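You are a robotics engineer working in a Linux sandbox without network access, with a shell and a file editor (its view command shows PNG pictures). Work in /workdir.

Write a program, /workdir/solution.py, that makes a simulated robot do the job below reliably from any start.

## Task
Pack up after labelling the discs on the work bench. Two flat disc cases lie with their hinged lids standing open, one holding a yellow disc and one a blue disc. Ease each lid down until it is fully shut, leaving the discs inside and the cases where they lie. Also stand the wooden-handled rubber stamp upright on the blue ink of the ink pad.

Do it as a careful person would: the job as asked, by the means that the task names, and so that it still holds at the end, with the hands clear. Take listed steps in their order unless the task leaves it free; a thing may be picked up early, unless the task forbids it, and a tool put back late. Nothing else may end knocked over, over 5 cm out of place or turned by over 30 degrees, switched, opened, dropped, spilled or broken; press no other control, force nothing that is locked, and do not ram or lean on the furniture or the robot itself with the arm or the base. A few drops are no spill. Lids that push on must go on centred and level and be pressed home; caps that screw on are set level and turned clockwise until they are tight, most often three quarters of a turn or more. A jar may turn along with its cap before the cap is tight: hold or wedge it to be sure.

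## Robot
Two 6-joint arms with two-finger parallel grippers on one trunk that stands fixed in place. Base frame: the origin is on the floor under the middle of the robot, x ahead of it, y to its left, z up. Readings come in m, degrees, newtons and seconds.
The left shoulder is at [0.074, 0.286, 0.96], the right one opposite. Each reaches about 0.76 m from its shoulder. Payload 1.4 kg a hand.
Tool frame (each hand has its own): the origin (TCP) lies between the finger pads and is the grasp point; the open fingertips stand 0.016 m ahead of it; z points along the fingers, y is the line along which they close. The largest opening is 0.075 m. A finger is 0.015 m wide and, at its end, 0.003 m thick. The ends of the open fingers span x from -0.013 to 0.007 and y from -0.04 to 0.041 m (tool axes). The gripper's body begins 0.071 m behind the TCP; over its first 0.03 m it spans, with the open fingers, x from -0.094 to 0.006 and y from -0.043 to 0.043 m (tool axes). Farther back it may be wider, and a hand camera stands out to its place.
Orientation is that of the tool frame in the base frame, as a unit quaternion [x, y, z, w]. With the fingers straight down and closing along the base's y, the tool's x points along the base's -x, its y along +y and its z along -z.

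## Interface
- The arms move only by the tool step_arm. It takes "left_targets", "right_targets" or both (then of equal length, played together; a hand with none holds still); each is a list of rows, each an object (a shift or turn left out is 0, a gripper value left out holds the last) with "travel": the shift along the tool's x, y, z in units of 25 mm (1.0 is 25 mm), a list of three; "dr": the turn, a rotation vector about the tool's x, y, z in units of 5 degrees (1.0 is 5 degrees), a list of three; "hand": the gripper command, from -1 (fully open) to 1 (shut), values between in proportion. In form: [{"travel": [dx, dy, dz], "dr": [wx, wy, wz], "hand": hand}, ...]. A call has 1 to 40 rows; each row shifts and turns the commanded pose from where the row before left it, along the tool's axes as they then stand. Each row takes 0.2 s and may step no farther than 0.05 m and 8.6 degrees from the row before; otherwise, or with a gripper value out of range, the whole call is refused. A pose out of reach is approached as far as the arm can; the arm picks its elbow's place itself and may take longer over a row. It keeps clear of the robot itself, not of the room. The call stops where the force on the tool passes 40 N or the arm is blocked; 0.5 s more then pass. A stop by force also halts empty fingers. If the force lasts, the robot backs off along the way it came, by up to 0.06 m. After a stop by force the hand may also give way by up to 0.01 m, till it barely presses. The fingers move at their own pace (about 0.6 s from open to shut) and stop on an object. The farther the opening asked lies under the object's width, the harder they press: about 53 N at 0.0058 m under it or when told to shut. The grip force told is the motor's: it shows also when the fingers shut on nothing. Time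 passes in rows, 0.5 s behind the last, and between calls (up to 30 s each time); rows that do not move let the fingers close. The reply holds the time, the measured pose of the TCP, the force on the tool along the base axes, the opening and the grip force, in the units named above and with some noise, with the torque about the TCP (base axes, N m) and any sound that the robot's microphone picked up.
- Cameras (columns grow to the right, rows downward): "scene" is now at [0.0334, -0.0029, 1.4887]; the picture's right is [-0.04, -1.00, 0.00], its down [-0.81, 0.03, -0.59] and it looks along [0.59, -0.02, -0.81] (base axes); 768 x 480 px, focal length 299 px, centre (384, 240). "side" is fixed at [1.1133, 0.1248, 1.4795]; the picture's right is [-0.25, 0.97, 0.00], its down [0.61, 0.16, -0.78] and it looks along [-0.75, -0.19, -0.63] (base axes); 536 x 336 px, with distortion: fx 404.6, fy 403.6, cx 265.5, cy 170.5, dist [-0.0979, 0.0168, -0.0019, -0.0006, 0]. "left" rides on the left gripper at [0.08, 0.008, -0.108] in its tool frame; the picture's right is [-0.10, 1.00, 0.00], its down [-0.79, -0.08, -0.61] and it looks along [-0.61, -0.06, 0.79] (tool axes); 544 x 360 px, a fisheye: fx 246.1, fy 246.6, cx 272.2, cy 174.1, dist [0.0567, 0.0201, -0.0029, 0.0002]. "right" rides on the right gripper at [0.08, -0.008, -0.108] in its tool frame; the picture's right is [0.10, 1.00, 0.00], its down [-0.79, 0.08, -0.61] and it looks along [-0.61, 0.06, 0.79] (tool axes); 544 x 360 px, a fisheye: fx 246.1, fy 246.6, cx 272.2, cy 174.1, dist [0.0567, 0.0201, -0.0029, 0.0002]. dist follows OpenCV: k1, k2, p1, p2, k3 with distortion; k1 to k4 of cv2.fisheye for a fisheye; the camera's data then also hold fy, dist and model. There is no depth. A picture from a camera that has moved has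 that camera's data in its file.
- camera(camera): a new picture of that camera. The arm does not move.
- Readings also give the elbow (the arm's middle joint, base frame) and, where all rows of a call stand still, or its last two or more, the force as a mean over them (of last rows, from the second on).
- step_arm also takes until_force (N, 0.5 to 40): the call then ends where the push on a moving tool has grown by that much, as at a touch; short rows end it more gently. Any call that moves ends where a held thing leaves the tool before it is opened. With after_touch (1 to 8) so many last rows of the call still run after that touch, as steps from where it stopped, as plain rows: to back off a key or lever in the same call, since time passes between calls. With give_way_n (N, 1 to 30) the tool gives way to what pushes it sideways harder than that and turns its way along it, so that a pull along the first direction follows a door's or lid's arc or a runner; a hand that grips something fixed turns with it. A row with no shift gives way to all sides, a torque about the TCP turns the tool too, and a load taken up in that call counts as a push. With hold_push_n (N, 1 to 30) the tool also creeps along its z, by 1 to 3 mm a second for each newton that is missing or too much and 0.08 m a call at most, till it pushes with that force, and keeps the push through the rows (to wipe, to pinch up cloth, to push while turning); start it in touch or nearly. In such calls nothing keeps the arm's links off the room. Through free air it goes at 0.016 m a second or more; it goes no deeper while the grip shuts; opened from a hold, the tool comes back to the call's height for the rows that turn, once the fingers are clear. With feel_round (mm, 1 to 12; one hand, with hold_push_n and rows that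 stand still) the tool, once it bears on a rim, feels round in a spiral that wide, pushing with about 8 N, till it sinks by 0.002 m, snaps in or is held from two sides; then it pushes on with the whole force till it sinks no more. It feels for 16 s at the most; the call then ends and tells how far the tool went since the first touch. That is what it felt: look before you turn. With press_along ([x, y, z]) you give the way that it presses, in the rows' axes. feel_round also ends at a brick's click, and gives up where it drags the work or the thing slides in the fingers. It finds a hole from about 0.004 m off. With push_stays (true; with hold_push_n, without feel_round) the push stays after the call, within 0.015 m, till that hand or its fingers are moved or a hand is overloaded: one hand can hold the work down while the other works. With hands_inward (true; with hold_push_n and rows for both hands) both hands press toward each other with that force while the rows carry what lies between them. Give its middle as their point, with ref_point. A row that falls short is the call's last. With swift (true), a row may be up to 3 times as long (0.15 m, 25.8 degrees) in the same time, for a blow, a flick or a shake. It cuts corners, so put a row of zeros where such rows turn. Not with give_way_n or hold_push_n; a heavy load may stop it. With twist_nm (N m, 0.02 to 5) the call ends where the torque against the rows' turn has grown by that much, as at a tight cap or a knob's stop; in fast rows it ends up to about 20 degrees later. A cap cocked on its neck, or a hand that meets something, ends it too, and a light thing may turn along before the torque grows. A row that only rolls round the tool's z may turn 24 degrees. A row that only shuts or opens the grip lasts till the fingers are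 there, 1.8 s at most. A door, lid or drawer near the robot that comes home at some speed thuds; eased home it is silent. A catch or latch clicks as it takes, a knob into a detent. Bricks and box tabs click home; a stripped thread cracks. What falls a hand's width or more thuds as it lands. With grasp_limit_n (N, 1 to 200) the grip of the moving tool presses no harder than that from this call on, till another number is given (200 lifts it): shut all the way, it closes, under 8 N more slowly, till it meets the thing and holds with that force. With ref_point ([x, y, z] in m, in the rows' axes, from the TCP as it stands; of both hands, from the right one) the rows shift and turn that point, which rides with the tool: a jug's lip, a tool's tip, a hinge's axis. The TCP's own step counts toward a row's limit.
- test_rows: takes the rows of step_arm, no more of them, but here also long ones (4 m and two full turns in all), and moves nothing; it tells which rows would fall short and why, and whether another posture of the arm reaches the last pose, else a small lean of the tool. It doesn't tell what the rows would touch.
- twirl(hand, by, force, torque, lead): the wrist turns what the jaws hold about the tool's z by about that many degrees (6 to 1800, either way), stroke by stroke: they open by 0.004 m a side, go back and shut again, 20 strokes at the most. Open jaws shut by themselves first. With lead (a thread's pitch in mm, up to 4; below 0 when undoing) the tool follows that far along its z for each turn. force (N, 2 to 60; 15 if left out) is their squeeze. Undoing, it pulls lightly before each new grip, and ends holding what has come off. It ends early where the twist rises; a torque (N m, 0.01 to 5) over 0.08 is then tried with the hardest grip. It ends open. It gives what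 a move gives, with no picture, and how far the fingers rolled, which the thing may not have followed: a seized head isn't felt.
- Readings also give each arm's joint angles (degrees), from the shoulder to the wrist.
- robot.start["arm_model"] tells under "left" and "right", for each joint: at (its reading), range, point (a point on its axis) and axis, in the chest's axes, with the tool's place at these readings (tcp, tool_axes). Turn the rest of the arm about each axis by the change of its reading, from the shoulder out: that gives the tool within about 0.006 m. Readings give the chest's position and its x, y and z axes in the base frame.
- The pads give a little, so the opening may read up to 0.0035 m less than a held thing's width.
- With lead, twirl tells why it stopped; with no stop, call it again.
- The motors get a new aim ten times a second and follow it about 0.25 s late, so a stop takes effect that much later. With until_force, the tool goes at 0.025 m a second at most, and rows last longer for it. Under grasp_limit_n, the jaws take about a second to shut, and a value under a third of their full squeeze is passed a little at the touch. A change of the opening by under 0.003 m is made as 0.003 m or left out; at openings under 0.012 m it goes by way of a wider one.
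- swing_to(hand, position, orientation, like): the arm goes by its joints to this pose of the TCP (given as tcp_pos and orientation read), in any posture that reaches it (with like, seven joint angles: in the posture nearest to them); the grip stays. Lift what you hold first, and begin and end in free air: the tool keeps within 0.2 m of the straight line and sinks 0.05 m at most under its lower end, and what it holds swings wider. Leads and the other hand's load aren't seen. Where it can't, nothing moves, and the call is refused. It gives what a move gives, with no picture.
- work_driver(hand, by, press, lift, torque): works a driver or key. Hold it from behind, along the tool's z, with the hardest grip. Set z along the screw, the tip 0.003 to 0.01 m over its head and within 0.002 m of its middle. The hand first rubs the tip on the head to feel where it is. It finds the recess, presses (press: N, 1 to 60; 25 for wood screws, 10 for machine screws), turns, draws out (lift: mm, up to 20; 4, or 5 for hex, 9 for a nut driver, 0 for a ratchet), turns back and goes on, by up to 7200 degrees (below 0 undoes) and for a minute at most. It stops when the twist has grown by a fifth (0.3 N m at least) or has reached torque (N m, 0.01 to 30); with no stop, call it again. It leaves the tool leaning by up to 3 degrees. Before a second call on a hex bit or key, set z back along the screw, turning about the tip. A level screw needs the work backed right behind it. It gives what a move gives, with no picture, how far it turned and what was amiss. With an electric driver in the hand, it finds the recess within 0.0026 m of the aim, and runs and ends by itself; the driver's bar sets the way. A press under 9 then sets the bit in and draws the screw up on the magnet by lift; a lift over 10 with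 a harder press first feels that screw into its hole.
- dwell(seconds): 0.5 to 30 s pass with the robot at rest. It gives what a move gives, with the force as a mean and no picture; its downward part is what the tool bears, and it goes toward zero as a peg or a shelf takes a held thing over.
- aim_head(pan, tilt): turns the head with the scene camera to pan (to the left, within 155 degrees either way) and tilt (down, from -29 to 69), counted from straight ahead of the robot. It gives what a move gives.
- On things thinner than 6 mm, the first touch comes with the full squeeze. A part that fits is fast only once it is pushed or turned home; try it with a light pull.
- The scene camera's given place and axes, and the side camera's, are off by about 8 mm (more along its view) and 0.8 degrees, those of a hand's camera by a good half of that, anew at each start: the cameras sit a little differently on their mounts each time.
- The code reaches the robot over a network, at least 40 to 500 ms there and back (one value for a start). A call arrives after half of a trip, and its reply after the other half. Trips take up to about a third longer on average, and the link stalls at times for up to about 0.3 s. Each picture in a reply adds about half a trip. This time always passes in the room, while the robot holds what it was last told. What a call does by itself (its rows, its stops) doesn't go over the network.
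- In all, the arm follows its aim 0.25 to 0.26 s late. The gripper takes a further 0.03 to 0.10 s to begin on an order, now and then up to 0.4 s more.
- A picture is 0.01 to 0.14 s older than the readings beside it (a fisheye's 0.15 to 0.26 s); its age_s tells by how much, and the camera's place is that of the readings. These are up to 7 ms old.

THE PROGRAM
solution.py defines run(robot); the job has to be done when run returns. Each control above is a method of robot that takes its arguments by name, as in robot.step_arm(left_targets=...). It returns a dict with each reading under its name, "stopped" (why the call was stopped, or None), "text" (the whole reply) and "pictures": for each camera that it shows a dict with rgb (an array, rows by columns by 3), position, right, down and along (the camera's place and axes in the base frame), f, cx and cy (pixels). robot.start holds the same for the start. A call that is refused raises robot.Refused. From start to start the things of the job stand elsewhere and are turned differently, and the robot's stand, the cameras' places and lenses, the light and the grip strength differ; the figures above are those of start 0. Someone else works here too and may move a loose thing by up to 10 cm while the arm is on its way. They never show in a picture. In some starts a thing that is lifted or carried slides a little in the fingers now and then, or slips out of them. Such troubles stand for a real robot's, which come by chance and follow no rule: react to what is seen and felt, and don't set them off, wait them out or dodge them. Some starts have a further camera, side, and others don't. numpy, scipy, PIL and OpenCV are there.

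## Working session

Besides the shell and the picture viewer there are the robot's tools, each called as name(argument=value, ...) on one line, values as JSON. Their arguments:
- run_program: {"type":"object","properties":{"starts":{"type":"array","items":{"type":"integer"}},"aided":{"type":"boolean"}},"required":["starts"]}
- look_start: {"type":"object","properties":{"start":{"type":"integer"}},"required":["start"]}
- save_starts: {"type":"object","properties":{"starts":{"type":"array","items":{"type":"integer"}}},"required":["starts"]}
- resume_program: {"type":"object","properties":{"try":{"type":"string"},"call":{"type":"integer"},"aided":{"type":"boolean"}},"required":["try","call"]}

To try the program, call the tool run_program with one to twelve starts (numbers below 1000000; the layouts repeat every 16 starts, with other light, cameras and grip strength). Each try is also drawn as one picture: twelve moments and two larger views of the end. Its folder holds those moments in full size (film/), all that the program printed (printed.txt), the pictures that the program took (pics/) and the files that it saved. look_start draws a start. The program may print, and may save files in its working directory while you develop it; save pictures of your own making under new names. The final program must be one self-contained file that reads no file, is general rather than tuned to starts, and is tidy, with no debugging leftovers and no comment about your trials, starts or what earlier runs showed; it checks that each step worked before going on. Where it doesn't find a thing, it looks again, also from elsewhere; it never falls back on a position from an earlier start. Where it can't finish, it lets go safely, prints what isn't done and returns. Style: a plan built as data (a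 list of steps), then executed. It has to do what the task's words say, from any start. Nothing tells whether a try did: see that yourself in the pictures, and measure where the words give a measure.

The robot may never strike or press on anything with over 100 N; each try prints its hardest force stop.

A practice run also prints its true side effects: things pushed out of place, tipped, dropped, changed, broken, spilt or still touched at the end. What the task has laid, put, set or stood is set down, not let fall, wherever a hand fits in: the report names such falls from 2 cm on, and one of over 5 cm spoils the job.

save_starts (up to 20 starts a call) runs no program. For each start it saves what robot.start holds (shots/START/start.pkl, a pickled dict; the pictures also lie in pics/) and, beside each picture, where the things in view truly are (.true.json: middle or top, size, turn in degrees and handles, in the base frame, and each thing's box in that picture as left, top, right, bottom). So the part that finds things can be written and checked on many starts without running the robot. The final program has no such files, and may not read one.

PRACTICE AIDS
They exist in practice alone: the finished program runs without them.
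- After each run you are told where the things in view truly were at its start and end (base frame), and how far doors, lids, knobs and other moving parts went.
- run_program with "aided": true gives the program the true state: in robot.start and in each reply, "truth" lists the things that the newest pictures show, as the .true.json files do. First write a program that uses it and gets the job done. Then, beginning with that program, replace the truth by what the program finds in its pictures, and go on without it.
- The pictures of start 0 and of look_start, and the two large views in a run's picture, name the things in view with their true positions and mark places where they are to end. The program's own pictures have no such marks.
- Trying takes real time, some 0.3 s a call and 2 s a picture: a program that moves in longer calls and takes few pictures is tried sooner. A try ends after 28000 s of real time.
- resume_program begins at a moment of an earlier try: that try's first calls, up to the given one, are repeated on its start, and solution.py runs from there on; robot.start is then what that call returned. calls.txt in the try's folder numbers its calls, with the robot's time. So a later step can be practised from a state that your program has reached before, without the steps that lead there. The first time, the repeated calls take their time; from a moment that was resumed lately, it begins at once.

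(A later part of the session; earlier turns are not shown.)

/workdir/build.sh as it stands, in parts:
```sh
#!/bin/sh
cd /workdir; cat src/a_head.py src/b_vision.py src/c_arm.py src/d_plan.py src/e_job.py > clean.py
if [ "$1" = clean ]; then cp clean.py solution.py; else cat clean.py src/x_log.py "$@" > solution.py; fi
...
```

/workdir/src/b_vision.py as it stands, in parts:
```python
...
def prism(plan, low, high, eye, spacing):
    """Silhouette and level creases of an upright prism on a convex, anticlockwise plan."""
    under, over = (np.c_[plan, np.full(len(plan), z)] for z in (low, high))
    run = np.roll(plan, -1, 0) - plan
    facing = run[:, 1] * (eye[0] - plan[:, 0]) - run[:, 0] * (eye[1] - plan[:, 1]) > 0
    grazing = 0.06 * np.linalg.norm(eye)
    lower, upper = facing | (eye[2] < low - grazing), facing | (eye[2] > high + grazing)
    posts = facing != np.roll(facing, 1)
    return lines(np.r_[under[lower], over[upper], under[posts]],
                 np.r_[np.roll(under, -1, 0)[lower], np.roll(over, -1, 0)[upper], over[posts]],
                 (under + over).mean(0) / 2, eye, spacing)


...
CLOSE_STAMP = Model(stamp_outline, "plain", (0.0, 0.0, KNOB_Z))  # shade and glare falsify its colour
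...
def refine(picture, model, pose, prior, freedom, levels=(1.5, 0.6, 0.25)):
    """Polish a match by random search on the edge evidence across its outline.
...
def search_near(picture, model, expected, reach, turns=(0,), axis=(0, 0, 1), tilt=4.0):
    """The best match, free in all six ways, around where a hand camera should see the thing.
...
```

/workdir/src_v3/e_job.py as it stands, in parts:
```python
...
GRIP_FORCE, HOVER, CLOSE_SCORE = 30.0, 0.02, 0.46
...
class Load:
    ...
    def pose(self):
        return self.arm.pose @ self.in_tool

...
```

```bash
cd /workdir && cat src/e_job.py
```

```text
# ---------------------------------------------------------------- what the robot knows of the bench

HEAD_VIEWS = ((0, 55), (18, 48), (-18, 62))
COLOURS = ("yellow", "blue")


class Job:
    """The robot at the bench, with what it has seen and done there so far."""

    def __init__(self, robot):
        self.link = Link(robot)
        self.arms = [Arm(self.link, side) for side in ("left", "right")]
        self.head_view = self.before_stamp = None
        self.cases, self.latched, self.failed_grasps = {}, set(), []

    def head_picture(self, view=HEAD_VIEWS[0]):
        if view != self.head_view:
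            self.link.call("aim_head", pan=view[0], tilt=view[1])
            self.head_view = view
        return self.link.picture("scene")

    def views(self):
        """Pictures of the bench from one place after another."""
        for view in HEAD_VIEWS:
            yield self.head_picture(view)
        if "side" in self.link.cameras:
            yield self.link.picture("side")
        for arm in self.arms:
            arm.travel(arm.lookout)
            picture = arm.picture()
            arm.park()
            yield picture

    def find(self, what, finder, first=None):
        """Look, in the given picture first, until the finder tells where the thing is."""
        for picture in itertools.chain([first] if first else [], self.views()):
            pose = finder(picture)
            if pose is not None:
                return pose
        raise Setback(f"{what} is not to be seen")

    def obstacles(self, ink=None, stamp=None, but=None):
        things = [(case, CASE_BOX if colour in self.latched else OPEN_CASE_BOX)
                  for colour, case in self.cases.items() if colour != but]
        things += [(ink, PAD_BOX), (ink, PAD_LID_BOX), (stamp, STAMP_BOX)]
        return [(pose, box) for pose, box in things if pose is not None]

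    def check_cameras(self):
        """Let each hand's camera see the open fingers against the bench."""
        for arm in self.arms:
            arm.picture()

    def clear_hands(self):
        """Set down whatever is held, draw back from the bench and park."""
        for arm in self.arms:
            if arm.holding:
                arm.touch_down(0.01, 0.06)
            if 0.004 < arm.gap < KNOB_WIDTH + 0.005:
                arm.grip(NARROW_OPENING)
            if arm.pose[2, 3] < BENCH_Z + 0.14:
                arm.follow([backed_off(arm.pose, STAND_OFF)], step=0.012)
            arm.park()


# ---------------------------------------------------------------- shutting a case

def shut_lid(job, colour):
    """Lead the lid down along its arc with the shut fingertips, until its catch takes."""
    picture = job.head_picture()
    for disc in COLOURS:
        case = find_open_case(picture, disc)
        if case is not None:
            job.cases[disc] = case
            job.latched.discard(disc)
    if colour not in job.cases:
        job.cases[colour] = job.find(f"the {colour} disc", partial(find_open_case, colour=colour))
    case = job.cases[colour]
    arm, attitude = plan_push(job.arms, case, job.obstacles(find_ink(picture), find_stamp(picture), but=colour))
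    path = push_path(case, attitude)

    arm.travel(shift(z=0.09) @ path[0], opening=0.0)
    for pose in (arm.aim, path[0]):
        arm.move([pose, pose], step=0.02)
        seen = find_open_case(job.head_picture(), colour)
        if seen is not None and apart(seen, case) > 0.015:
            raise Setback("the case has been moved")

    job.link.sounds.clear()
    arm.move(path[1:], step=0.007)
    for _ in range(4):
        if not job.link.heard("click"):
            job.link.call("dwell", seconds=1.0)
    if job.link.heard("click") or arm.touch_down(0.008, 0.04, firmness=6):
        job.latched.add(colour)


def lid_is_shut(job, colour):
    return colour in job.latched and find_open_case(job.head_picture(), colour) is None


# ---------------------------------------------------------------- moving the stamp

GRIP_FORCE, HOVER, CLOSE_SCORE = 30.0, 0.02, 0.46


def sight_stamp(arm, expected, grasp, reach, turns=(0,)):
    """Where the hand's camera sees the resting stamp that it is to take with this grasp.

    A slight lean of a standing stamp is the soft arm's, not its own, and levels the hand.
    A lying stamp fades into its own shadow and shows no clear lean.
    """
    model, tilt, least = (CLOSE_STAMP, 8.0, CLOSE_SCORE) if upright(expected) else (LYING_STAMP, 4.0, 0.38)
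    match = search_near(arm.picture(), model, expected, reach, turns, tilt=tilt)
    if match.score < least or np.linalg.norm(knob_of(match.pose) - knob_of(expected)) > 0.05:
        raise Setback("the stamp is not where it was")
    lean = twist_to(expected, match.pose) * (1, 1, 0)
    if not upright(expected):
        return spun(place(match.pose @ grasp), -lean) @ match.pose
    if np.linalg.norm(arm.droop - lean) > 14:
        return match.pose
    arm.droop = arm.droop - lean
    return spun(place(arm.pose), -lean) @ match.pose


def take_stamp(arm, stamp, grasp, opening):
    """Close in on the stamp look by look, pinch it and tell where it then is."""
    for distance in (STAND_OFF, 0.03, 0.0, 0.0, 0.0, 0.0):
        arm.reach([backed_off(stamp @ grasp, distance)], opening=opening)
        if arm.hindered and distance:
            raise Setback("the hand has met something on its way to the stamp")
        stamp = sight_stamp(arm, stamp, grasp, 0.015)
        miss = np.linalg.norm(place(stamp @ grasp) - place(arm.pose))
        if miss < 0.0035 or arm.hindered:
            break
    if miss > 0.007:
        raise Setback("the fingers do not settle round the stamp")
    arm.grip(0.0, grasp_limit_n=GRIP_FORCE)
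    if not arm.holding:
        raise Setback("the fingers missed the stamp")
    return stamp


class Load:
    """The stamp in a hand: its pose in the tool's frame, and how far it truly sags under the readings."""

    def __init__(self, arm, stamp, sag):
        self.arm, self.in_tool, self.sag = arm, np.linalg.inv(arm.pose) @ stamp, sag

    @property
    def pose(self):
        return self.arm.pose @ self.in_tool

    @property
    def grasp(self):
        return np.linalg.inv(self.in_tool)

    def look(self):
        """A picture from the hand, in which the stamp is measured anew: it may have slid."""
        picture = self.arm.picture()
        if not self.arm.holding:
            raise Setback("the stamp slipped out of the fingers")
        turns, tilt = ((-24, -12, 0, 12, 24), 8.0) if upright(self.pose) else ((0,), 2.0)
        match = search_near(picture, CLOSE_STAMP, self.pose, 0.012, turns, self.arm.pose[:3, 1], tilt)
        if match.score > CLOSE_SCORE:
            self.in_tool = np.linalg.inv(self.arm.pose) @ match.pose
        return picture

    def lift(self):
        self.arm.reach([shift(z=self.sag) @ carried(self.pose) @ self.grasp], tolerance=0.005, step=0.008)
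        self.look()

    def carry_to(self, target, short=0.0):
        """Carry the stamp over the target, or stop short of it, back along the fingers."""
        end = shift(*-short * (target @ self.grasp)[:3, 2]) @ target
        path = shift(z=self.sag) @ carry_path(self.pose, end, 0.008, 3.0)
        self.arm.reach(path @ self.grasp, tolerance=0.008 if short else 0.005)

    def nudge_to(self, target, obstacles):
        """Correct the stamp's place over the target, and as much of its attitude as the room allows."""
        stamp, arm = self.pose, self.arm
        way = (place(target) + (0, 0, HOVER) - place(stamp)) * (1, 1, 0.5)
        for share in (1.0, 0.6, 0.3, 0.0):
            twist = spun(place(stamp), share * twist_to(stamp, target))
            landing = shift(*place(target) - place(stamp)) @ twist @ arm.pose
            if np.isfinite(strain(arm, landing[None, None], KNOB_WIDTH, obstacles)[0]):
                break
        arm.move([shift(*way) @ twist @ arm.aim] * 2, step=0.008, swing=3.0)

    def set_down(self, target):
        height = lowest(self.pose) - lowest(target)
        if not self.arm.touch_down(max(height - 0.008, 0.003), height + 0.03):
            raise Setback("the stamp found nothing to rest on")
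        self.arm.grip(FULL_OPENING)


def sight_ink(picture, expected, stamp, reach):
    """Where the hand's camera sees the ink past the held stamp, or None."""
    handle = np.concatenate([circle(8) * radius + (0, 0, z) for z, radius in zip(HANDLE_Z, HANDLE_R)])
    for part in (STAMP_HULL[STAMP_HULL[:, 2] < KNOB_Z], handle):
        picture.blank(INK.cue, carry(stamp, part))
    match = search_near(picture, INK, expected, reach, (-6, 0, 6))
    return match.pose if match.score > 0.42 else None


def retarget(load, ink, obstacles):
    """The easiest pose on the ink for the grasp in hand, else one on a bare spot of the bench."""
    spots = [(pose, 100.0) for pose in bench_poses(load.pose, STANDING, obstacles, 6)]
    cost, target = min(((extra + delivery_strain(load.arm, load.pose, pose, load.grasp[None], obstacles)[0], pose)
                        for pose, extra in ink_targets(ink) + spots), key=lambda option: option[0])
    if not np.isfinite(cost):
        raise Setback("the stamp cannot be taken anywhere with this grasp")
    return target


def deliver(job, load, target, ink, to_hand, patience=3):
    """Carry the stamp to the target, follow the ink if it is moved, centre the stamp and set it down.

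    The target and the ink are as the head sees them, the aim is the target as the hand sees it.
    The ink is first sighted from a little way off, since little of it shows under the stamp.
    """
    on_ink = turn("z", heading(target) - heading(ink)) if apart(target, ink) < 0.035 else None
    aim, doubt, tolerance = to_hand @ target, 0.035, 0.012
    nudge = partial(load.nudge_to, obstacles=job.obstacles(ink))
    for move in [partial(load.carry_to, short=0.05), load.carry_to] + [nudge] * 4:
        move(aim)
        picture = load.look()
        if on_ink is not None:
            seen = find_ink(job.head_picture()) if patience else None
            if seen is not None and (apart(seen, ink) > 0.015 or abs(wrap(heading(seen) - heading(ink), 180)) > 8):
                return deliver(job, load, retarget(load, seen, job.obstacles(seen)), seen, to_hand, patience - 1)
            close = sight_ink(picture, aim @ np.linalg.inv(on_ink), load.pose, doubt)
            if close is not None:
                aim, doubt, tolerance = close @ on_ink, 0.01, 0.005
                load.sag = max(-0.004, aim[2, 3] - target[2, 3])
        if apart(load.pose, aim) < tolerance and np.linalg.norm(twist_to(load.pose, aim)) < 7:
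            break
    return load.set_down(aim)


def stand_stamp(job):
    """Take the stamp and stand it on the ink, or set it down on the way there."""
    picture = job.head_picture()
    if job.before_stamp is None:
        job.before_stamp = picture
    else:
        picture.compare(job.before_stamp)
    ink = job.find("the ink", find_ink, picture)
    obstacles = job.obstacles(ink)
    plan = partial(plan_stamp_move, arms=job.arms, ink=ink, obstacles=obstacles, failed=list(job.failed_grasps))
    found = job.find("the stamp", partial(find_stamp, things=obstacles), picture)
    middle = place(found @ shift(*STAMP_MIDDLE))
    arm, grasp, _, _ = plan(job.arms, found)
    job.failed_grasps.append(found @ grasp)  # until the stamp is in the hand
    arm.travel(backed_off(found @ grasp, STAND_OFF), opening=FULL_OPENING)
    arm.reach([arm.aim], tolerance=0.005)

    stamp = sight_stamp(arm, found, grasp, 0.035, (-24, -16, -8, 0, 8, 16, 24))
    found = resting(stamp, np.r_[middle[:2], lowest(found)])
    _, grasp, target, _ = plan([arm], found)
    job.failed_grasps[-1] = found @ grasp
    if np.linalg.norm(twist_to(arm.aim, stamp @ grasp)) > 25:
        arm.travel(backed_off(stamp @ grasp, STAND_OFF))
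        stamp = sight_stamp(arm, stamp, grasp, 0.035)
    widths = (NARROW_OPENING,) if grasp[2, 3] < BLOCK_Z[1] else (FULL_OPENING, 0.06, NARROW_OPENING)
    opening = max(widths, key=lambda width: min(0.012, round(clearance(found @ grasp, hand(width), obstacles), 3)))
    stamp = take_stamp(arm, stamp, grasp, opening)
    job.failed_grasps.pop()

    x, y, z = np.clip(place(stamp @ shift(*STAMP_MIDDLE)) - middle, (-0.022, -0.022, -0.003), 0.022)
    load = Load(arm, stamp, sag=1.5 * z)  # it grows as the arm reaches out
    load.lift()
    deliver(job, load, target, ink, shift(x, y, load.sag))


def stamp_is_on_ink(job):
    for view in HEAD_VIEWS:
        picture = job.head_picture(view)
        ink = find_ink(picture)
        if ink is not None:
            stamp = find_stamp_on_ink(picture, ink)
            return (stamp is not None and abs(stamp[0, 3]) < 0.018 and abs(stamp[1, 3]) < 0.013
                    and abs(wrap(heading(stamp), 180)) < 30)
    return False


# ---------------------------------------------------------------- the plan

Step = namedtuple("Step", "goal act check attempts")

PLAN = [
    Step("shut the case of the yellow disc",
         partial(shut_lid, colour="yellow"), partial(lid_is_shut, colour="yellow"), 3),
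    Step("shut the case of the blue disc",
         partial(shut_lid, colour="blue"), partial(lid_is_shut, colour="blue"), 3),
    Step("stand the stamp on the ink", stand_stamp, stamp_is_on_ink, 12),
]


def attempt(action, job):
    """What the action gives, or None after telling what set it back."""
    try:
        return action(job)
    except Setback as setback:
        print(f"Setback: {setback}")
        return None


def run(robot):
    job = Job(robot)
    attempt(Job.check_cameras, job)
    attempt(Job.clear_hands, job)
    for step in PLAN:
        for _ in range(step.attempts):
            attempt(step.act, job)
            attempt(Job.clear_hands, job)
            if attempt(step.check, job):
                break
    undone = [step.goal for step in PLAN if not attempt(step.check, job)]
    print("Not done: " + "; ".join(undone) if undone else "Both cases are shut and the stamp stands on the ink.")
```

```bash
cd /workdir && rm -rf src_v4 && cp -r src src_v4 && python3 - <<'E'
import re
p='src/b_vision.py'; s=open(p).read()
assert s.count("grazing = 0.06 * ")==1
s=s.replace("grazing = 0.06 * ","grazing = 0.12 * "); open(p,'w').write(s)
p='src/e_job.py'; s=open(p).read()
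old='''        match = search_near(picture, CLOSE_STAMP, self.pose, 0.012, turns, self.arm.pose[:3, 1], tilt)
        if match.score > CLOSE_SCORE:
'''
new='''        slid = search_near(picture, CLOSE_STAMP, self.pose, 0.012, turns, self.arm.pose[:3, 1], tilt)
        firm = refine(picture, CLOSE_STAMP, self.pose, self.pose, (0.001, 0.001, 0.001, 1.0, 1.0, 1.0))
        match = slid if slid.score > firm.score + 0.08 else firm
        if match.score > CLOSE_SCORE:
'''
assert old in s
s=s.replace(old,new); open(p,'w').write(s)
E
./build.sh && python3 lint.py; cat src/x_log.py | head -80; cat m3.py | head -60
```

```text
1394 solution.py
long []
trailing []
unused ['_', '__init__']

# ==== development wrapper (not part of the solution)
import pickle as _pickle, time as _time
np.set_printoptions(precision=1,suppress=True,linewidth=200)
_OUT=open('rep.txt','w'); _REC=None
class _Rec:
    def __init__(s, robot):
        s._r=robot; s.start=robot.start; s.Refused=robot.Refused; s.log=[('start',{},robot.start)]; s.T={}; s.t=0; s.rd=dict(robot.start); s._see(robot.start)
    def _see(s,r):
        s.t=r.get('time_s',s.t); s.rd.update(r)
        for t in r.get('truth',[]) or []:
            s.T[t['name']+('/top' if 'top' in t else '')]=t
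    def __getattr__(s,n):
        f=getattr(s._r,n)
        def g(**k):
            r=f(**k); s.log.append((n,k,r)); s._see(r)
            if r.get('stopped') or r.get('heard'): _say('  !!',n,r.get('stopped'),r.get('heard'))
            return r
        return g
def lean(pose): return math.degrees(math.acos(np.clip(pose[2, 2], -1.0, 1.0)))
def _say(*a): print('%5.0f #%d'%(_REC.t,len(_REC.log)-1),*a,file=_OUT,flush=True)
def _P(p):
    if p is None: return 'None'
    if isinstance(p,Picture): return ''
    if isinstance(p,Match): return '%.2f %s'%(p.score,_P(p.pose))
    if isinstance(p,Transfer): return '%s cost %.1f %stilt %.0f -> %s'%(p.arm.side,p.cost,'BLOCK ' if p.grasp[2,3]<0.03 else '',math.degrees(math.atan2(-p.grasp[2,0],-p.grasp[2,2])),_P(p.target))
    if isinstance(p,np.ndarray) and p.shape==(4,4): return '(%.0f %.0f %.0f h%.0f l%.0f)'%(*1000*place(p),heading(p),lean(p))
    return str(p)
def _wrap(name,extra=None,owner=None):
    f=getattr(owner,name) if owner else globals()[name]
    def g(*a,**k):
        t=_time.process_time()
        try: r=f(*a,**k)
        except Setback as e: _say(name,'SETBACK',e); raise
        _say(name,_P(r),extra(r,*a,**k) if extra else '','[%.1fs]'%(_time.process_time()-t))
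        return r
    if owner: setattr(owner,name,g)
    else: globals()[name]=g
def _near(r,pic,model,exp,*a,**k):
    _REC.log.append(('note',dict(tag='fit',model=model.cue,pose=r.pose,score=r.score,expected=exp,eye=pic.eye,axes=pic.axes),{}))
    t=_REC.T.get('rubber stamp')
    return '%s d %s'%(model.cue,1000*(place(r.pose@shift(*model.middle))-place(exp@shift(*model.middle))))+(' TRUE %s tilt %s'%(t['handles'][0],t['tilt']) if t and model.cue=='plain' else '')
_wrap('find_ink'); _wrap('find_stamp'); _wrap('find_stamp_on_ink'); _wrap('plan_stamp_move'); _wrap('search_near',_near); _wrap('retarget')
_sm=stamp_matches
def stamp_matches(p):
    r=_sm(p); _say('  stamp_matches',_P(r[0]) if r else None,'next %.2f'%max([m.score for m in r if apart(m.pose,r[0].pose)>0.06],default=0)); return r
_wrap('take_stamp',lambda r,arm,*a:'droop %s gap %.4f kit %s'%(arm.droop,arm.gap,1000*knob_of(np.linalg.inv(arm.pose)@r)))
_wrap('look',lambda r,l:'gap %.4f kit %s pose %s'%(l.arm.gap,1000*knob_of(l.in_tool),_P(l.pose)),Load)
_wrap('touch_down',lambda r,a,*x,**k:'%s lag %s'%(np.array(x)*1000,1000*(place(a.pose)-place(a.aim))),Arm)
_run=run
def run(robot):
    global _REC
    _REC=_Rec(robot)
    try: _run(_REC)
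    finally: _pickle.dump(_REC.log,open('log.pkl','wb'))
import pickle,numpy as np
np.set_printoptions(precision=2,suppress=True,linewidth=220)
R=pickle.load(open('m2.pkl','rb'))
for held in (0,1):
    S=[r for r in R if r[2]==held]
    for name in S[0][3]:
        d=np.concatenate([np.abs(np.diff(r[3][name][:,0])) if held else r[3][name][:,0] for r in S]); sc=np.concatenate([r[3][name][:,1] for r in S])
        print(held,name,'mean %.2f'%d.mean(),'>4:',(d>4).sum(),'>6:',(d>6).sum(),'>9:',(d>9).sum(),'score',np.percentile(sc,[0,2,10,50]))
    for r in S:
        if max((np.ptp(np.r_[0,v[:,0]]) if held else v[:,0].max()) for v in r[3].values())>7:
            print(' ',r[0],r[1],' | '.join(str(np.round(v[:,0]).astype(int)) for v in r[3].values()))
```

run_program(starts=[77,82,83,84,85,86,87,88,89,90,91,92])

```text
start 77: the program ran to its end; ended at 143 s after 77 calls; force stops 0; side effects: none; picture: runs/030_start77/film.png
truly, at the start (base frame, m): mix disc case lid middle [0.55, -0.297, 0.833], turned to 100.0 degrees (shut 0.0, open 170.0); backup disc case lid middle [0.55, 0.053, 0.833], turned to 100.0 degrees (shut 0.0, open 170.0); rubber stamp middle [0.363, -0.058, 0.799], turned -168.0 degrees; ink pad top [0.637, -0.025, 0.774], turned 106.0 degrees; backup disc middle [0.55, 0.13, 0.765], turned -180.0 degrees; backup disc case middle [0.55, 0.122, 0.764], turned -180.0 degrees; ink pad middle [0.602, -0.035, 0.768], turned 106.0 degrees
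truly, at the end (base frame, m): mix disc case lid middle [0.55, -0.221, 0.77], turned to -0.0 degrees (shut 0.0, open 170.0); backup disc case lid middle [0.55, 0.128, 0.77], turned to -0.0 degrees (shut 0.0, open 170.0); rubber stamp middle [0.641, -0.024, 0.813], turned 106.0 degrees; ink pad top [0.639, -0.024, 0.774], turned 107.0 degrees
truly, parts that move: mix disc case lid turns from 0 (shut) to 170 (open) degrees: 100 at the start, -0 to 100 on the way, -0 at the end; backup disc case lid turns from 0 (shut) to 170 (open) degrees: 100 at the start, -0 to 100 on the way, -0 at the end; desk fan vanes turns from 0 (shut) to 180 (open) degrees: -0 at the start, -0 to -0 on the way, -0 at the end; desk fan speed dial turns from 0 (shut) to 120 (open) degrees: 0 at the start, 0 to 0 on the way, 0 at the end; kitchen scale tare button slides from 0 (shut) to 2 (open) mm: -0 at the start, -0 to -0 on the way, -0 at the end; spray bottle trigger turns from 0 (shut) to 20 (open) degrees: -0 at the start, -0 to -0 on the way, -0 at the end
Both cases are shut and the stamp stands on the ink.

start 82: the program ran to its end; ended at 253 s after 132 calls; force stops 0; side effects: none; picture: runs/030_start82/film.png
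truly, at the start (base frame, m): mix disc case lid middle [0.55, -0.297, 0.833], turned to 100.0 degrees (shut 0.0, open 170.0); backup disc case lid middle [0.55, 0.053, 0.833], turned to 100.0 degrees (shut 0.0, open 170.0); rubber stamp middle [0.342, -0.016, 0.799], turned -82.0 degrees; ink pad top [0.716, -0.055, 0.774], turned -25.0 degrees; backup disc case middle [0.55, 0.122, 0.764], turned -180.0 degrees; backup disc middle [0.55, 0.13, 0.765], turned -180.0 degrees
truly, at the end (base frame, m): mix disc case lid middle [0.55, -0.221, 0.77], turned to -0.0 degrees (shut 0.0, open 170.0); backup disc case lid middle [0.55, 0.128, 0.77], turned to -0.0 degrees (shut 0.0, open 170.0); rubber stamp middle [0.709, -0.063, 0.813], turned 162.0 degrees; ink pad top [0.717, -0.054, 0.774], turned -25.0 degrees
truly, parts that move: mix disc case lid turns from 0 (shut) to 170 (open) degrees: 100 at the start, -0 to 100 on the way, -0 at the end; backup disc case lid turns from 0 (shut) to 170 (open) degrees: 100 at the start, -0 to 100 on the way, -0 at the end; desk fan vanes turns from 0 (shut) to 180 (open) degrees: -0 at the start, -0 to -0 on the way, -0 at the end; desk fan speed dial turns from 0 (shut) to 120 (open) degrees: 0 at the start, 0 to 0 on the way, 0 at the end; kitchen scale tare button slides from 0 (shut) to 2 (open) mm: -0 at the start, -0 to -0 on the way, -0 at the end; spray bottle trigger turns from 0 (shut) to 20 (open) degrees: -0 at the start, -0 to -0 on the way, -0 at the end
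Both cases are shut and the stamp stands on the ink.

start 83: the program ran to its end; ended at 164 s after 72 calls; force stops 0; side effects: none; picture: runs/030_start83/film.png
truly, at the start (base frame, m): mix disc case lid middle [0.5, -0.247, 0.833], turned to 100.0 degrees (shut 0.0, open 170.0); backup disc case lid middle [0.5, 0.103, 0.833], turned to 100.0 degrees (shut 0.0, open 170.0); rubber stamp middle [0.323, 0.107, 0.799], turned -92.0 degrees; ink pad top [0.573, -0.011, 0.774], turned -89.0 degrees; backup disc middle [0.5, 0.18, 0.765], turned -180.0 degrees; backup disc case middle [0.5, 0.172, 0.764], turned -180.0 degrees; ink pad middle [0.609, -0.01, 0.768], turned -89.0 degrees; mix disc case middle [0.5, -0.178, 0.764], turned -180.0 degrees
truly, at the end (base frame, m): mix disc case lid middle [0.5, -0.172, 0.77], turned to -0.0 degrees (shut 0.0, open 170.0); backup disc case lid middle [0.5, 0.179, 0.77], turned to -0.0 degrees (shut 0.0, open 170.0); rubber stamp middle [0.576, -0.011, 0.813], turned -89.0 degrees; ink pad top [0.574, -0.011, 0.774], turned -89.0 degrees; track sheet middle [0.58, 0.44, 0.76], turned -86.0 degrees; backup disc middle [0.5, 0.181, 0.765], turned -180.0 degrees; mix disc case middle [0.5, -0.178, 0.764], turned 180.0 degrees
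truly, parts that move: mix disc case lid turns from 0 (shut) to 170 (open) degrees: 100 at the start, -0 to 100 on the way, -0 at the end; backup disc case lid turns from 0 (shut) to 170 (open) degrees: 100 at the start, -0 to 100 on the way, -0 at the end; desk fan vanes turns from 0 (shut) to 180 (open) degrees: -0 at the start, -0 to -0 on the way, -0 at the end; desk fan speed dial turns from 0 (shut) to 120 (open) degrees: 0 at the start, 0 to 0 on the way, 0 at the end; kitchen scale tare button slides from 0 (shut) to 2 (open) mm: -0 at the start, -0 to -0 on the way, -0 at the end; spray bottle trigger turns from 0 (shut) to 20 (open) degrees: -0 at the start, -0 to -0 on the way, -0 at the end
Both cases are shut and the stamp stands on the ink.

start 84: the program ran to its end; ended at 136 s after 68 calls; force stops 0; side effects: none; picture: runs/030_start84/film.png
truly, at the start (base frame, m): mix disc case lid middle [0.5, -0.297, 0.833], turned to 100.0 degrees (shut 0.0, open 170.0); backup disc case lid middle [0.5, 0.053, 0.833], turned to 100.0 degrees (shut 0.0, open 170.0); rubber stamp middle [0.345, 0.082, 0.799], turned 171.0 degrees; ink pad top [0.69, -0.042, 0.774], turned 82.0 degrees; backup disc middle [0.5, 0.13, 0.765], turned -180.0 degrees; backup disc case middle [0.5, 0.122, 0.764], turned -180.0 degrees; mix disc case middle [0.5, -0.228, 0.764], turned -180.0 degrees; mix disc middle [0.5, -0.22, 0.765], turned -180.0 degrees
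truly, at the end (base frame, m): mix disc case lid middle [0.5, -0.221, 0.77], turned to -0.0 degrees (shut 0.0, open 170.0); backup disc case lid middle [0.5, 0.129, 0.77], turned to -0.0 degrees (shut 0.0, open 170.0); rubber stamp middle [0.693, -0.041, 0.813], turned 78.0 degrees; ink pad top [0.693, -0.041, 0.774], turned 82.0 degrees; mix disc case middle [0.5, -0.228, 0.764], turned 180.0 degrees; mix disc middle [0.5, -0.22, 0.765], turned 180.0 degrees; track sheet middle [0.58, 0.39, 0.76], turned -86.0 degrees
truly, parts that move: mix disc case lid turns from 0 (shut) to 170 (open) degrees: 100 at the start, -0 to 100 on the way, -0 at the end; backup disc case lid turns from 0 (shut) to 170 (open) degrees: 100 at the start, -0 to 100 on the way, -0 at the end; desk fan speed dial turns from 0 (shut) to 120 (open) degrees: 0 at the start, 0 to 0 on the way, 0 at the end; desk fan vanes turns from 0 (shut) to 180 (open) degrees: -0 at the start, -0 to -0 on the way, -0 at the end; kitchen scale tare button slides from 0 (shut) to 2 (open) mm: -0 at the start, -0 to -0 on the way, -0 at the end; spray bottle trigger turns from 0 (shut) to 20 (open) degrees: -0 at the start, -0 to -0 on the way, -0 at the end
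Both cases are shut and the stamp stands on the ink.

start 85: the program ran to its end; ended at 146 s after 72 calls; force stops 0; side effects: none; picture: runs/030_start85/film.png
truly, at the start (base frame, m): mix disc case lid middle [0.55, -0.247, 0.833], turned to 100.0 degrees (shut 0.0, open 170.0); backup disc case lid middle [0.55, 0.103, 0.833], turned to 100.0 degrees (shut 0.0, open 170.0); rubber stamp middle [0.404, 0.052, 0.799], turned 41.0 degrees; ink pad top [0.694, -0.079, 0.774], turned -144.0 degrees; backup disc case middle [0.55, 0.172, 0.764], turned -180.0 degrees; backup disc middle [0.55, 0.18, 0.765], turned -180.0 degrees
truly, at the end (base frame, m): mix disc case lid middle [0.55, -0.171, 0.77], turned to -0.0 degrees (shut 0.0, open 170.0); backup disc case lid middle [0.55, 0.178, 0.77], turned to -0.0 degrees (shut 0.0, open 170.0); rubber stamp middle [0.699, -0.077, 0.813], turned 36.0 degrees; ink pad top [0.696, -0.078, 0.774], turned -144.0 degrees
truly, parts that move: mix disc case lid turns from 0 (shut) to 170 (open) degrees: 100 at the start, -0 to 100 on the way, -0 at the end; backup disc case lid turns from 0 (shut) to 170 (open) degrees: 100 at the start, -0 to 100 on the way, -0 at the end; desk fan vanes turns from 0 (shut) to 180 (open) degrees: -0 at the start, -0 to -0 on the way, -0 at the end; desk fan speed dial turns from 0 (shut) to 120 (open) degrees: 0 at the start, 0 to 0 on the way, 0 at the end; spray bottle trigger turns from 0 (shut) to 20 (open) degrees: -0 at the start, -0 to -0 on the way, -0 at the end; kitchen scale tare button slides from 0 (shut) to 2 (open) mm: -0 at the start, -0 to -0 on the way, -0 at the end
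Both cases are shut and the stamp stands on the ink.

start 86: the program ran to its end; ended at 139 s after 75 calls; force stops 0; side effects: none; picture: runs/030_start86/film.png
truly, at the start (base frame, m): mix disc case lid middle [0.55, -0.297, 0.833], turned to 100.0 degrees (shut 0.0, open 170.0); backup disc case lid middle [0.55, 0.053, 0.833], turned to 100.0 degrees (shut 0.0, open 170.0); rubber stamp middle [0.394, -0.119, 0.799], turned 149.0 degrees; ink pad top [0.729, -0.066, 0.774], turned 19.0 degrees; backup disc case middle [0.55, 0.122, 0.764], turned -180.0 degrees; backup disc middle [0.55, 0.13, 0.765], turned -180.0 degrees
truly, at the end (base frame, m): mix disc case lid middle [0.55, -0.221, 0.77], turned to -0.0 degrees (shut 0.0, open 170.0); backup disc case lid middle [0.55, 0.129, 0.77], turned to -0.0 degrees (shut 0.0, open 170.0); rubber stamp middle [0.73, -0.068, 0.813], turned -160.0 degrees; ink pad top [0.73, -0.066, 0.774], turned 20.0 degrees
truly, parts that move: mix disc case lid turns from 0 (shut) to 170 (open) degrees: 100 at the start, -0 to 100 on the way, -0 at the end; backup disc case lid turns from 0 (shut) to 170 (open) degrees: 100 at the start, -0 to 100 on the way, -0 at the end; desk fan vanes turns from 0 (shut) to 180 (open) degrees: -0 at the start, -0 to -0 on the way, -0 at the end; desk fan speed dial turns from 0 (shut) to 120 (open) degrees: 0 at the start, 0 to 0 on the way, 0 at the end; kitchen scale tare button slides from 0 (shut) to 2 (open) mm: -0 at the start, -0 to -0 on the way, -0 at the end; spray bottle trigger turns from 0 (shut) to 20 (open) degrees: -0 at the start, -0 to -0 on the way, -0 at the end
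Both cases are shut and the stamp stands on the ink.

start 87: the program ran to its end; ended at 147 s after 70 calls; force stops 0; side effects: none; picture: runs/030_start87/film.png
truly, at the start (base frame, m): mix disc case lid middle [0.5, -0.247, 0.833], turned to 100.0 degrees (shut 0.0, open 170.0); backup disc case lid middle [0.5, 0.103, 0.833], turned to 100.0 degrees (shut 0.0, open 170.0); rubber stamp middle [0.465, -0.004, 0.799], turned -107.0 degrees; ink pad top [0.652, 0.031, 0.774], turned -93.0 degrees; backup disc middle [0.5, 0.18, 0.765], turned -180.0 degrees; backup disc case middle [0.5, 0.172, 0.764], turned -180.0 degrees; mix disc case middle [0.5, -0.178, 0.764], turned -180.0 degrees; mix disc middle [0.5, -0.17, 0.765], turned -180.0 degrees
truly, at the end (base frame, m): mix disc case lid middle [0.5, -0.172, 0.77], turned to -0.0 degrees (shut 0.0, open 170.0); backup disc case lid middle [0.5, 0.178, 0.77], turned to -0.0 degrees (shut 0.0, open 170.0); rubber stamp middle [0.657, 0.031, 0.813], turned -93.0 degrees; ink pad top [0.654, 0.03, 0.774], turned -93.0 degrees; track sheet middle [0.58, 0.44, 0.76], turned -86.0 degrees; backup disc middle [0.5, 0.18, 0.765], turned 180.0 degrees
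truly, parts that move: mix disc case lid turns from 0 (shut) to 170 (open) degrees: 100 at the start, -0 to 100 on the way, -0 at the end; backup disc case lid turns from 0 (shut) to 170 (open) degrees: 100 at the start, -0 to 100 on the way, -0 at the end; desk fan vanes turns from 0 (shut) to 180 (open) degrees: -0 at the start, -0 to -0 on the way, -0 at the end; desk fan speed dial turns from 0 (shut) to 120 (open) degrees: 0 at the start, 0 to 0 on the way, 0 at the end; kitchen scale tare button slides from 0 (shut) to 2 (open) mm: -0 at the start, -0 to -0 on the way, -0 at the end; spray bottle trigger turns from 0 (shut) to 20 (open) degrees: -0 at the start, -0 to -0 on the way, -0 at the end
Both cases are shut and the stamp stands on the ink.

start 88: the program ran to its end; ended at 136 s after 73 calls; force stops 0; side effects: none; picture: runs/030_start88/film.png
truly, at the start (base frame, m): mix disc case lid middle [0.5, -0.297, 0.833], turned to 100.0 degrees (shut 0.0, open 170.0); backup disc case lid middle [0.5, 0.053, 0.833], turned to 100.0 degrees (shut 0.0, open 170.0); rubber stamp middle [0.399, -0.096, 0.799], turned 81.0 degrees; ink pad top [0.521, -0.056, 0.774], turned -82.0 degrees; backup disc case middle [0.5, 0.122, 0.764], turned -180.0 degrees; backup disc middle [0.5, 0.13, 0.765], turned -180.0 degrees; ink pad middle [0.557, -0.051, 0.768], turned -82.0 degrees; mix disc case middle [0.5, -0.228, 0.764], turned -180.0 degrees
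truly, at the end (base frame, m): mix disc case lid middle [0.5, -0.222, 0.77], turned to -0.0 degrees (shut 0.0, open 170.0); backup disc case lid middle [0.5, 0.129, 0.77], turned to -0.0 degrees (shut 0.0, open 170.0); rubber stamp middle [0.524, -0.059, 0.813], turned 98.0 degrees; ink pad top [0.522, -0.057, 0.774], turned -81.0 degrees; mix disc case middle [0.5, -0.228, 0.764], turned 180.0 degrees; track sheet middle [0.58, 0.39, 0.76], turned -86.0 degrees; mix disc middle [0.5, -0.22, 0.765], turned 180.0 degrees
truly, parts that move: mix disc case lid turns from 0 (shut) to 170 (open) degrees: 100 at the start, -0 to 100 on the way, -0 at the end; backup disc case lid turns from 0 (shut) to 170 (open) degrees: 100 at the start, -0 to 100 on the way, -0 at the end; desk fan vanes turns from 0 (shut) to 180 (open) degrees: -0 at the start, -0 to -0 on the way, -0 at the end; desk fan speed dial turns from 0 (shut) to 120 (open) degrees: 0 at the start, 0 to 0 on the way, 0 at the end
Both cases are shut and the stamp stands on the ink.

start 89: the program ran to its end; ended at 141 s after 66 calls; force stops 0; side effects: none; picture: runs/030_start89/film.png
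truly, at the start (base frame, m): mix disc case lid middle [0.5, -0.297, 0.833], turned to 100.0 degrees (shut 0.0, open 170.0); backup disc case lid middle [0.5, 0.053, 0.833], turned to 100.0 degrees (shut 0.0, open 170.0); rubber stamp middle [0.394, 0.007, 0.799], turned 120.0 degrees; ink pad top [0.683, -0.052, 0.774], turned 73.0 degrees; backup disc middle [0.5, 0.13, 0.765], turned -180.0 degrees; backup disc case middle [0.5, 0.122, 0.764], turned -180.0 degrees; mix disc case middle [0.5, -0.228, 0.764], turned -180.0 degrees; mix disc middle [0.5, -0.22, 0.765], turned -180.0 degrees; track sheet middle [0.58, 0.39, 0.76], turned -86.0 degrees
truly, at the end (base frame, m): mix disc case lid middle [0.5, -0.222, 0.77], turned to -0.0 degrees (shut 0.0, open 170.0); backup disc case lid middle [0.5, 0.128, 0.77], turned to -0.0 degrees (shut 0.0, open 170.0); rubber stamp middle [0.68, -0.053, 0.813], turned 71.0 degrees; ink pad top [0.685, -0.051, 0.774], turned 73.0 degrees; mix disc case middle [0.5, -0.228, 0.764], turned -180.0 degrees; track sheet middle [0.58, 0.39, 0.76], turned -86.0 degrees; mix disc middle [0.5, -0.22, 0.765], turned -180.0 degrees
truly, parts that move: mix disc case lid turns from 0 (shut) to 170 (open) degrees: 100 at the start, -0 to 100 on the way, -0 at the end; backup disc case lid turns from 0 (shut) to 170 (open) degrees: 100 at the start, -0 to 100 on the way, -0 at the end; desk fan vanes turns from 0 (shut) to 180 (open) degrees: -0 at the start, -0 to -0 on the way, -0 at the end; desk fan speed dial turns from 0 (shut) to 120 (open) degrees: 0 at the start, 0 to 0 on the way, 0 at the end; kitchen scale tare button slides from 0 (shut) to 2 (open) mm: -0 at the start, -0 to -0 on the way, -0 at the end; spray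 bottle trigger turns from 0 (shut) to 20 (open) degrees: -0 at the start, -0 to -0 on the way, -0 at the end
Both cases are shut and the stamp stands on the ink.

start 90: the program ran to its end; ended at 151 s after 67 calls; force stops 0; side effects: none; picture: runs/030_start90/film.png
truly, at the start (base frame, m): mix disc case lid middle [0.5, -0.297, 0.833], turned to 100.0 degrees (shut 0.0, open 170.0); backup disc case lid middle [0.5, 0.053, 0.833], turned to 100.0 degrees (shut 0.0, open 170.0); rubber stamp middle [0.342, 0.072, 0.799], turned 8.0 degrees; ink pad top [0.542, -0.025, 0.774], turned -141.0 degrees; backup disc case middle [0.5, 0.122, 0.764], turned -180.0 degrees; backup disc middle [0.5, 0.13, 0.765], turned -180.0 degrees; ink pad middle [0.565, -0.053, 0.768], turned -141.0 degrees; mix disc case middle [0.5, -0.228, 0.764], turned -180.0 degrees; mix disc middle [0.5, -0.22, 0.765], turned -180.0 degrees
truly, at the end (base frame, m): mix disc case lid middle [0.5, -0.222, 0.77], turned to -0.0 degrees (shut 0.0, open 170.0); backup disc case lid middle [0.5, 0.128, 0.77], turned to -0.0 degrees (shut 0.0, open 170.0); rubber stamp middle [0.544, -0.029, 0.813], turned 42.0 degrees; ink pad top [0.544, -0.027, 0.774], turned -140.0 degrees; mix disc case middle [0.5, -0.228, 0.764], turned -180.0 degrees; mix disc middle [0.5, -0.22, 0.765], turned -180.0 degrees; track sheet middle [0.58, 0.39, 0.76], turned -86.0 degrees
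truly, parts that move: mix disc case lid turns from 0 (shut) to 170 (open) degrees: 100 at the start, -0 to 100 on the way, -0 at the end; backup disc case lid turns from 0 (shut) to 170 (open) degrees: 100 at the start, -0 to 100 on the way, -0 at the end; desk fan vanes turns from 0 (shut) to 180 (open) degrees: -0 at the start, -0 to -0 on the way, -0 at the end; desk fan speed dial turns from 0 (shut) to 120 (open) degrees: 0 at the start, 0 to 0 on the way, 0 at the end; kitchen scale tare button slides from 0 (shut) to 2 (open) mm: -0 at the start, -0 to -0 on the way, -0 at the end
Both cases are shut and the stamp stands on the ink.

start 91: the program ran to its end; ended at 142 s after 72 calls; force stops 0; side effects: none; picture: runs/030_start91/film.png
truly, at the start (base frame, m): mix disc case lid middle [0.5, -0.247, 0.833], turned to 100.0 degrees (shut 0.0, open 170.0); backup disc case lid middle [0.5, 0.103, 0.833], turned to 100.0 degrees (shut 0.0, open 170.0); rubber stamp middle [0.284, -0.008, 0.799], turned -99.0 degrees; ink pad top [0.66, -0.081, 0.774], turned -48.0 degrees; backup disc middle [0.5, 0.18, 0.765], turned -180.0 degrees; backup disc case middle [0.5, 0.172, 0.764], turned -180.0 degrees; mix disc case middle [0.5, -0.178, 0.764], turned -180.0 degrees; mix disc middle [0.5, -0.17, 0.765], turned -180.0 degrees
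truly, at the end (base frame, m): mix disc case lid middle [0.5, -0.172, 0.77], turned to -0.0 degrees (shut 0.0, open 170.0); backup disc case lid middle [0.5, 0.178, 0.77], turned to -0.0 degrees (shut 0.0, open 170.0); rubber stamp middle [0.661, -0.081, 0.813], turned 135.0 degrees; ink pad top [0.662, -0.08, 0.774], turned -48.0 degrees; track sheet middle [0.58, 0.44, 0.76], turned -86.0 degrees; mix disc case middle [0.5, -0.178, 0.764], turned 180.0 degrees
truly, parts that move: mix disc case lid turns from 0 (shut) to 170 (open) degrees: 100 at the start, -0 to 100 on the way, -0 at the end; backup disc case lid turns from 0 (shut) to 170 (open) degrees: 100 at the start, -0 to 100 on the way, -0 at the end; desk fan vanes turns from 0 (shut) to 180 (open) degrees: -0 at the start, -0 to -0 on the way, -0 at the end; desk fan speed dial turns from 0 (shut) to 120 (open) degrees: 0 at the start, 0 to 0 on the way, 0 at the end; kitchen scale tare button slides from 0 (shut) to 2 (open) mm: -0 at the start, -0 to -0 on the way, -0 at the end; spray bottle trigger turns from 0 (shut) to 20 (open) degrees: -0 at the start, -0 to -0 on the way, -0 at the end
Both cases are shut and the stamp stands on the ink.

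start 92: the program ran to its end; ended at 173 s after 75 calls; force stops 0; side effects: none; picture: runs/030_start92/film.png
truly, at the start (base frame, m): mix disc case lid middle [0.5, -0.247, 0.833], turned to 100.0 degrees (shut 0.0, open 170.0); backup disc case lid middle [0.5, 0.103, 0.833], turned to 100.0 degrees (shut 0.0, open 170.0); rubber stamp middle [0.417, 0.052, 0.799], turned 86.0 degrees; ink pad top [0.687, 0.027, 0.774], turned 31.0 degrees; backup disc middle [0.5, 0.18, 0.765], turned -180.0 degrees; backup disc case middle [0.5, 0.172, 0.764], turned -180.0 degrees; mix disc case middle [0.5, -0.178, 0.764], turned -180.0 degrees; mix disc middle [0.5, -0.17, 0.765], turned -180.0 degrees
truly, at the end (base frame, m): mix disc case lid middle [0.5, -0.172, 0.77], turned to -0.0 degrees (shut 0.0, open 170.0); backup disc case lid middle [0.5, 0.178, 0.77], turned to -0.0 degrees (shut 0.0, open 170.0); rubber stamp middle [0.688, 0.027, 0.813], turned 28.0 degrees; ink pad top [0.688, 0.026, 0.774], turned 31.0 degrees; track sheet middle [0.58, 0.44, 0.76], turned -86.0 degrees
truly, parts that move: mix disc case lid turns from 0 (shut) to 170 (open) degrees: 100 at the start, -0 to 100 on the way, -0 at the end; backup disc case lid turns from 0 (shut) to 170 (open) degrees: 100 at the start, -0 to 100 on the way, -0 at the end; desk fan vanes turns from 0 (shut) to 180 (open) degrees: -0 at the start, -0 to -0 on the way, -0 at the end; desk fan speed dial turns from 0 (shut) to 120 (open) degrees: 0 at the start, 0 to 0 on the way, 0 at the end; kitchen scale tare button slides from 0 (shut) to 2 (open) mm: -0 at the start, -0 to -0 on the way, -0 at the end; spray bottle trigger turns from 0 (shut) to 20 (open) degrees: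 -0 at the start, -0 to -0 on the way, -0 at the end
Both cases are shut and the stamp stands on the ink.
```

```bash
cd /workdir && cat runs/030_start82/rep.txt; cat runs/030_start82/printed.txt
```

```text
    9 #6 find_ink (728 -62 774 h155 l0)  [0.8s]
    9 #6   stamp_matches 1.31 (349 -22 760 h95 l0) next 0.04
    9 #6 find_stamp (349 -22 760 h95 l0)  [2.1s]
   30 #13   !! dwell None click
   37 #17 find_ink (728 -61 774 h155 l0)  [0.7s]
   37 #17   stamp_matches 1.31 (349 -22 760 h95 l0) next 0.05
   37 #17 find_stamp (349 -22 760 h95 l0)  [1.9s]
   58 #23   !! step_arm None click
   68 #27 find_ink (727 -61 774 h156 l0)  [0.8s]
   68 #27   stamp_matches 1.19 (349 -22 760 h97 l0) next 0.40
   68 #27 find_stamp (349 -22 760 h97 l0)  [1.9s]
   68 #27 plan_stamp_move left cost 9.3 tilt 45 -> (360 0 760 h30 l0)  [11.9s]
   89 #31 search_near 0.55 (342 -33 777 h100 l3) plain d [-9.5 -8.7 17.2] [0.4s]
   89 #31 plan_stamp_move left cost 9.3 tilt 45 -> (360 0 760 h30 l0)  [9.9s]
  102 #35 search_near 0.56 (336 -32 776 h100 l2) plain d [-2.  -1.4  1.5] [0.2s]
  105 #39 search_near 0.58 (337 -31 773 h100 l0) plain d [ 2.5 -2.5 -1.9] [0.2s]
  110 #44 search_near 0.61 (336 -32 774 h99 l1) plain d [-2.5 -0.   0.9] [0.2s]
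  112 #48 search_near 0.62 (334 -32 774 h99 l0) plain d [-1.1 -1.2  0.5] [0.2s]
  116 #49 take_stamp (334 -32 774 h99 l0) droop [4.7 3.3 0. ] gap 0.0294 kit [-5.  -1.6 -3.5] [1.5s]
  118 #52 search_near 0.58 (334 -29 813 h99 l3) plain d [ 2.2 -0.2 -0.3] [0.4s]
  118 #52 look  gap 0.0294 kit [-5.7 -0.3 -2.8] pose (334 -29 813 h99 l2) [0.4s]
  126 #56 search_near 0.55 (359 23 823 h31 l6) plain d [3.4 3.  0. ] [0.4s]
  126 #56 look  gap 0.0294 kit [-2.7  1.6 -5.6] pose (359 23 823 h31 l6) [0.4s]
  130 #60 search_near 0.51 (342 -8 814 h30 l1) plain d [-0.3 -0.2 -0.5] [0.5s]
  130 #60 look  gap 0.0294 kit [-2.8  1.4 -5.2] pose (341 -8 815 h30 l2) [0.5s]
  154 #83 touch_down True [24.6 62.6] lag [ 0.3 -1.4 10.5] [0.1s]
  166 #87 find_ink (728 -61 774 h155 l0)  [0.8s]
  166 #87 find_stamp_on_ink None  [0.5s]
  166 #88 find_ink (728 -61 774 h155 l0)  [0.7s]
  166 #88   stamp_matches 1.43 (362 -12 760 h25 l0) next 0.64
  166 #88 find_stamp (362 -12 760 h25 l0)  [9.7s]
  166 #88 plan_stamp_move right cost 4.5 tilt 63 -> (728 -61 774 h-25 l0)  [0.3s]
  184 #92 search_near 0.63 (357 3 762 h31 l3) plain d [-7.8 14.   1.9] [0.5s]
  184 #92 plan_stamp_move right cost 4.6 tilt 63 -> (728 -61 774 h-25 l0)  [0.1s]
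  187 #96 search_near 0.64 (351 3 760 h30 l1) plain d [0.5 0.6 0.5] [0.2s]
  190 #100 search_near 0.60 (351 2 761 h29 l2) plain d [ 0.4 -1.   2.1] [0.3s]
  193 #103 search_near 0.53 (352 4 762 h26 l1) plain d [0.9 3.9 0.8] [0.2s]
  196 #108 search_near 0.55 (354 5 762 h24 l1) plain d [0.4 0.4 0.4] [0.3s]
  200 #109 take_stamp (353 4 762 h24 l0) droop [-4.8  4.1  0. ] gap 0.0294 kit [-3.5 -0.4 -2.8] [1.6s]
  203 #113 search_near 0.55 (351 1 799 h26 l3) plain d [-0.3 -1.  -0.1] [0.3s]
  203 #113 look  gap 0.0294 kit [-2.8 -0.5 -3.6] pose (351 2 799 h24 l2) [0.4s]
  215 #118 search_near 0.57 (682 -69 805 h-18 l7) plain d [-0.6  0.3  0.6] [0.3s]
  215 #118 look  gap 0.0294 kit [-2.5 -1.4 -3.2] pose (684 -66 803 h-24 l4) [0.4s]
  215 #119 find_ink None  [0.8s]
  215 #120 search_near 0.60 (712 -65 777 h157 l8) ink d [ -7.4 -19.8   0. ] [0.2s]
  220 #124 search_near 0.54 (710 -68 802 h-18 l12) plain d [-0.7  1.8  0.8] [0.3s]
  220 #124 look  gap 0.0294 kit [-2.5 -0.6 -3.4] pose (711 -65 801 h-22 l8) [0.4s]
  220 #125 find_ink (727 -61 774 h155 l0)  [0.7s]
  220 #126 search_near 0.51 (715 -65 778 h157 l8) ink d [ 2.8 -0.1  1.1] [0.2s]
  232 #136 touch_down True [15. 53.] lag [ 0.6  2.3 11. ] [0.0s]
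  242 #140 find_ink None  [0.7s]
  245 #142 find_ink None  [0.7s]
  247 #144 find_ink (724 -61 774 h156 l0)  [0.8s]
  247 #144 find_stamp_on_ink (2 9 3 h5 l0)  [0.5s]
  250 #148 find_ink None  [0.7s]
  253 #150 find_ink (731 -61 774 h156 l0)  [0.9s]
  253 #150 find_stamp_on_ink (3 10 3 h5 l0)  [0.5s]
Both cases are shut and the stamp stands on the ink.
```

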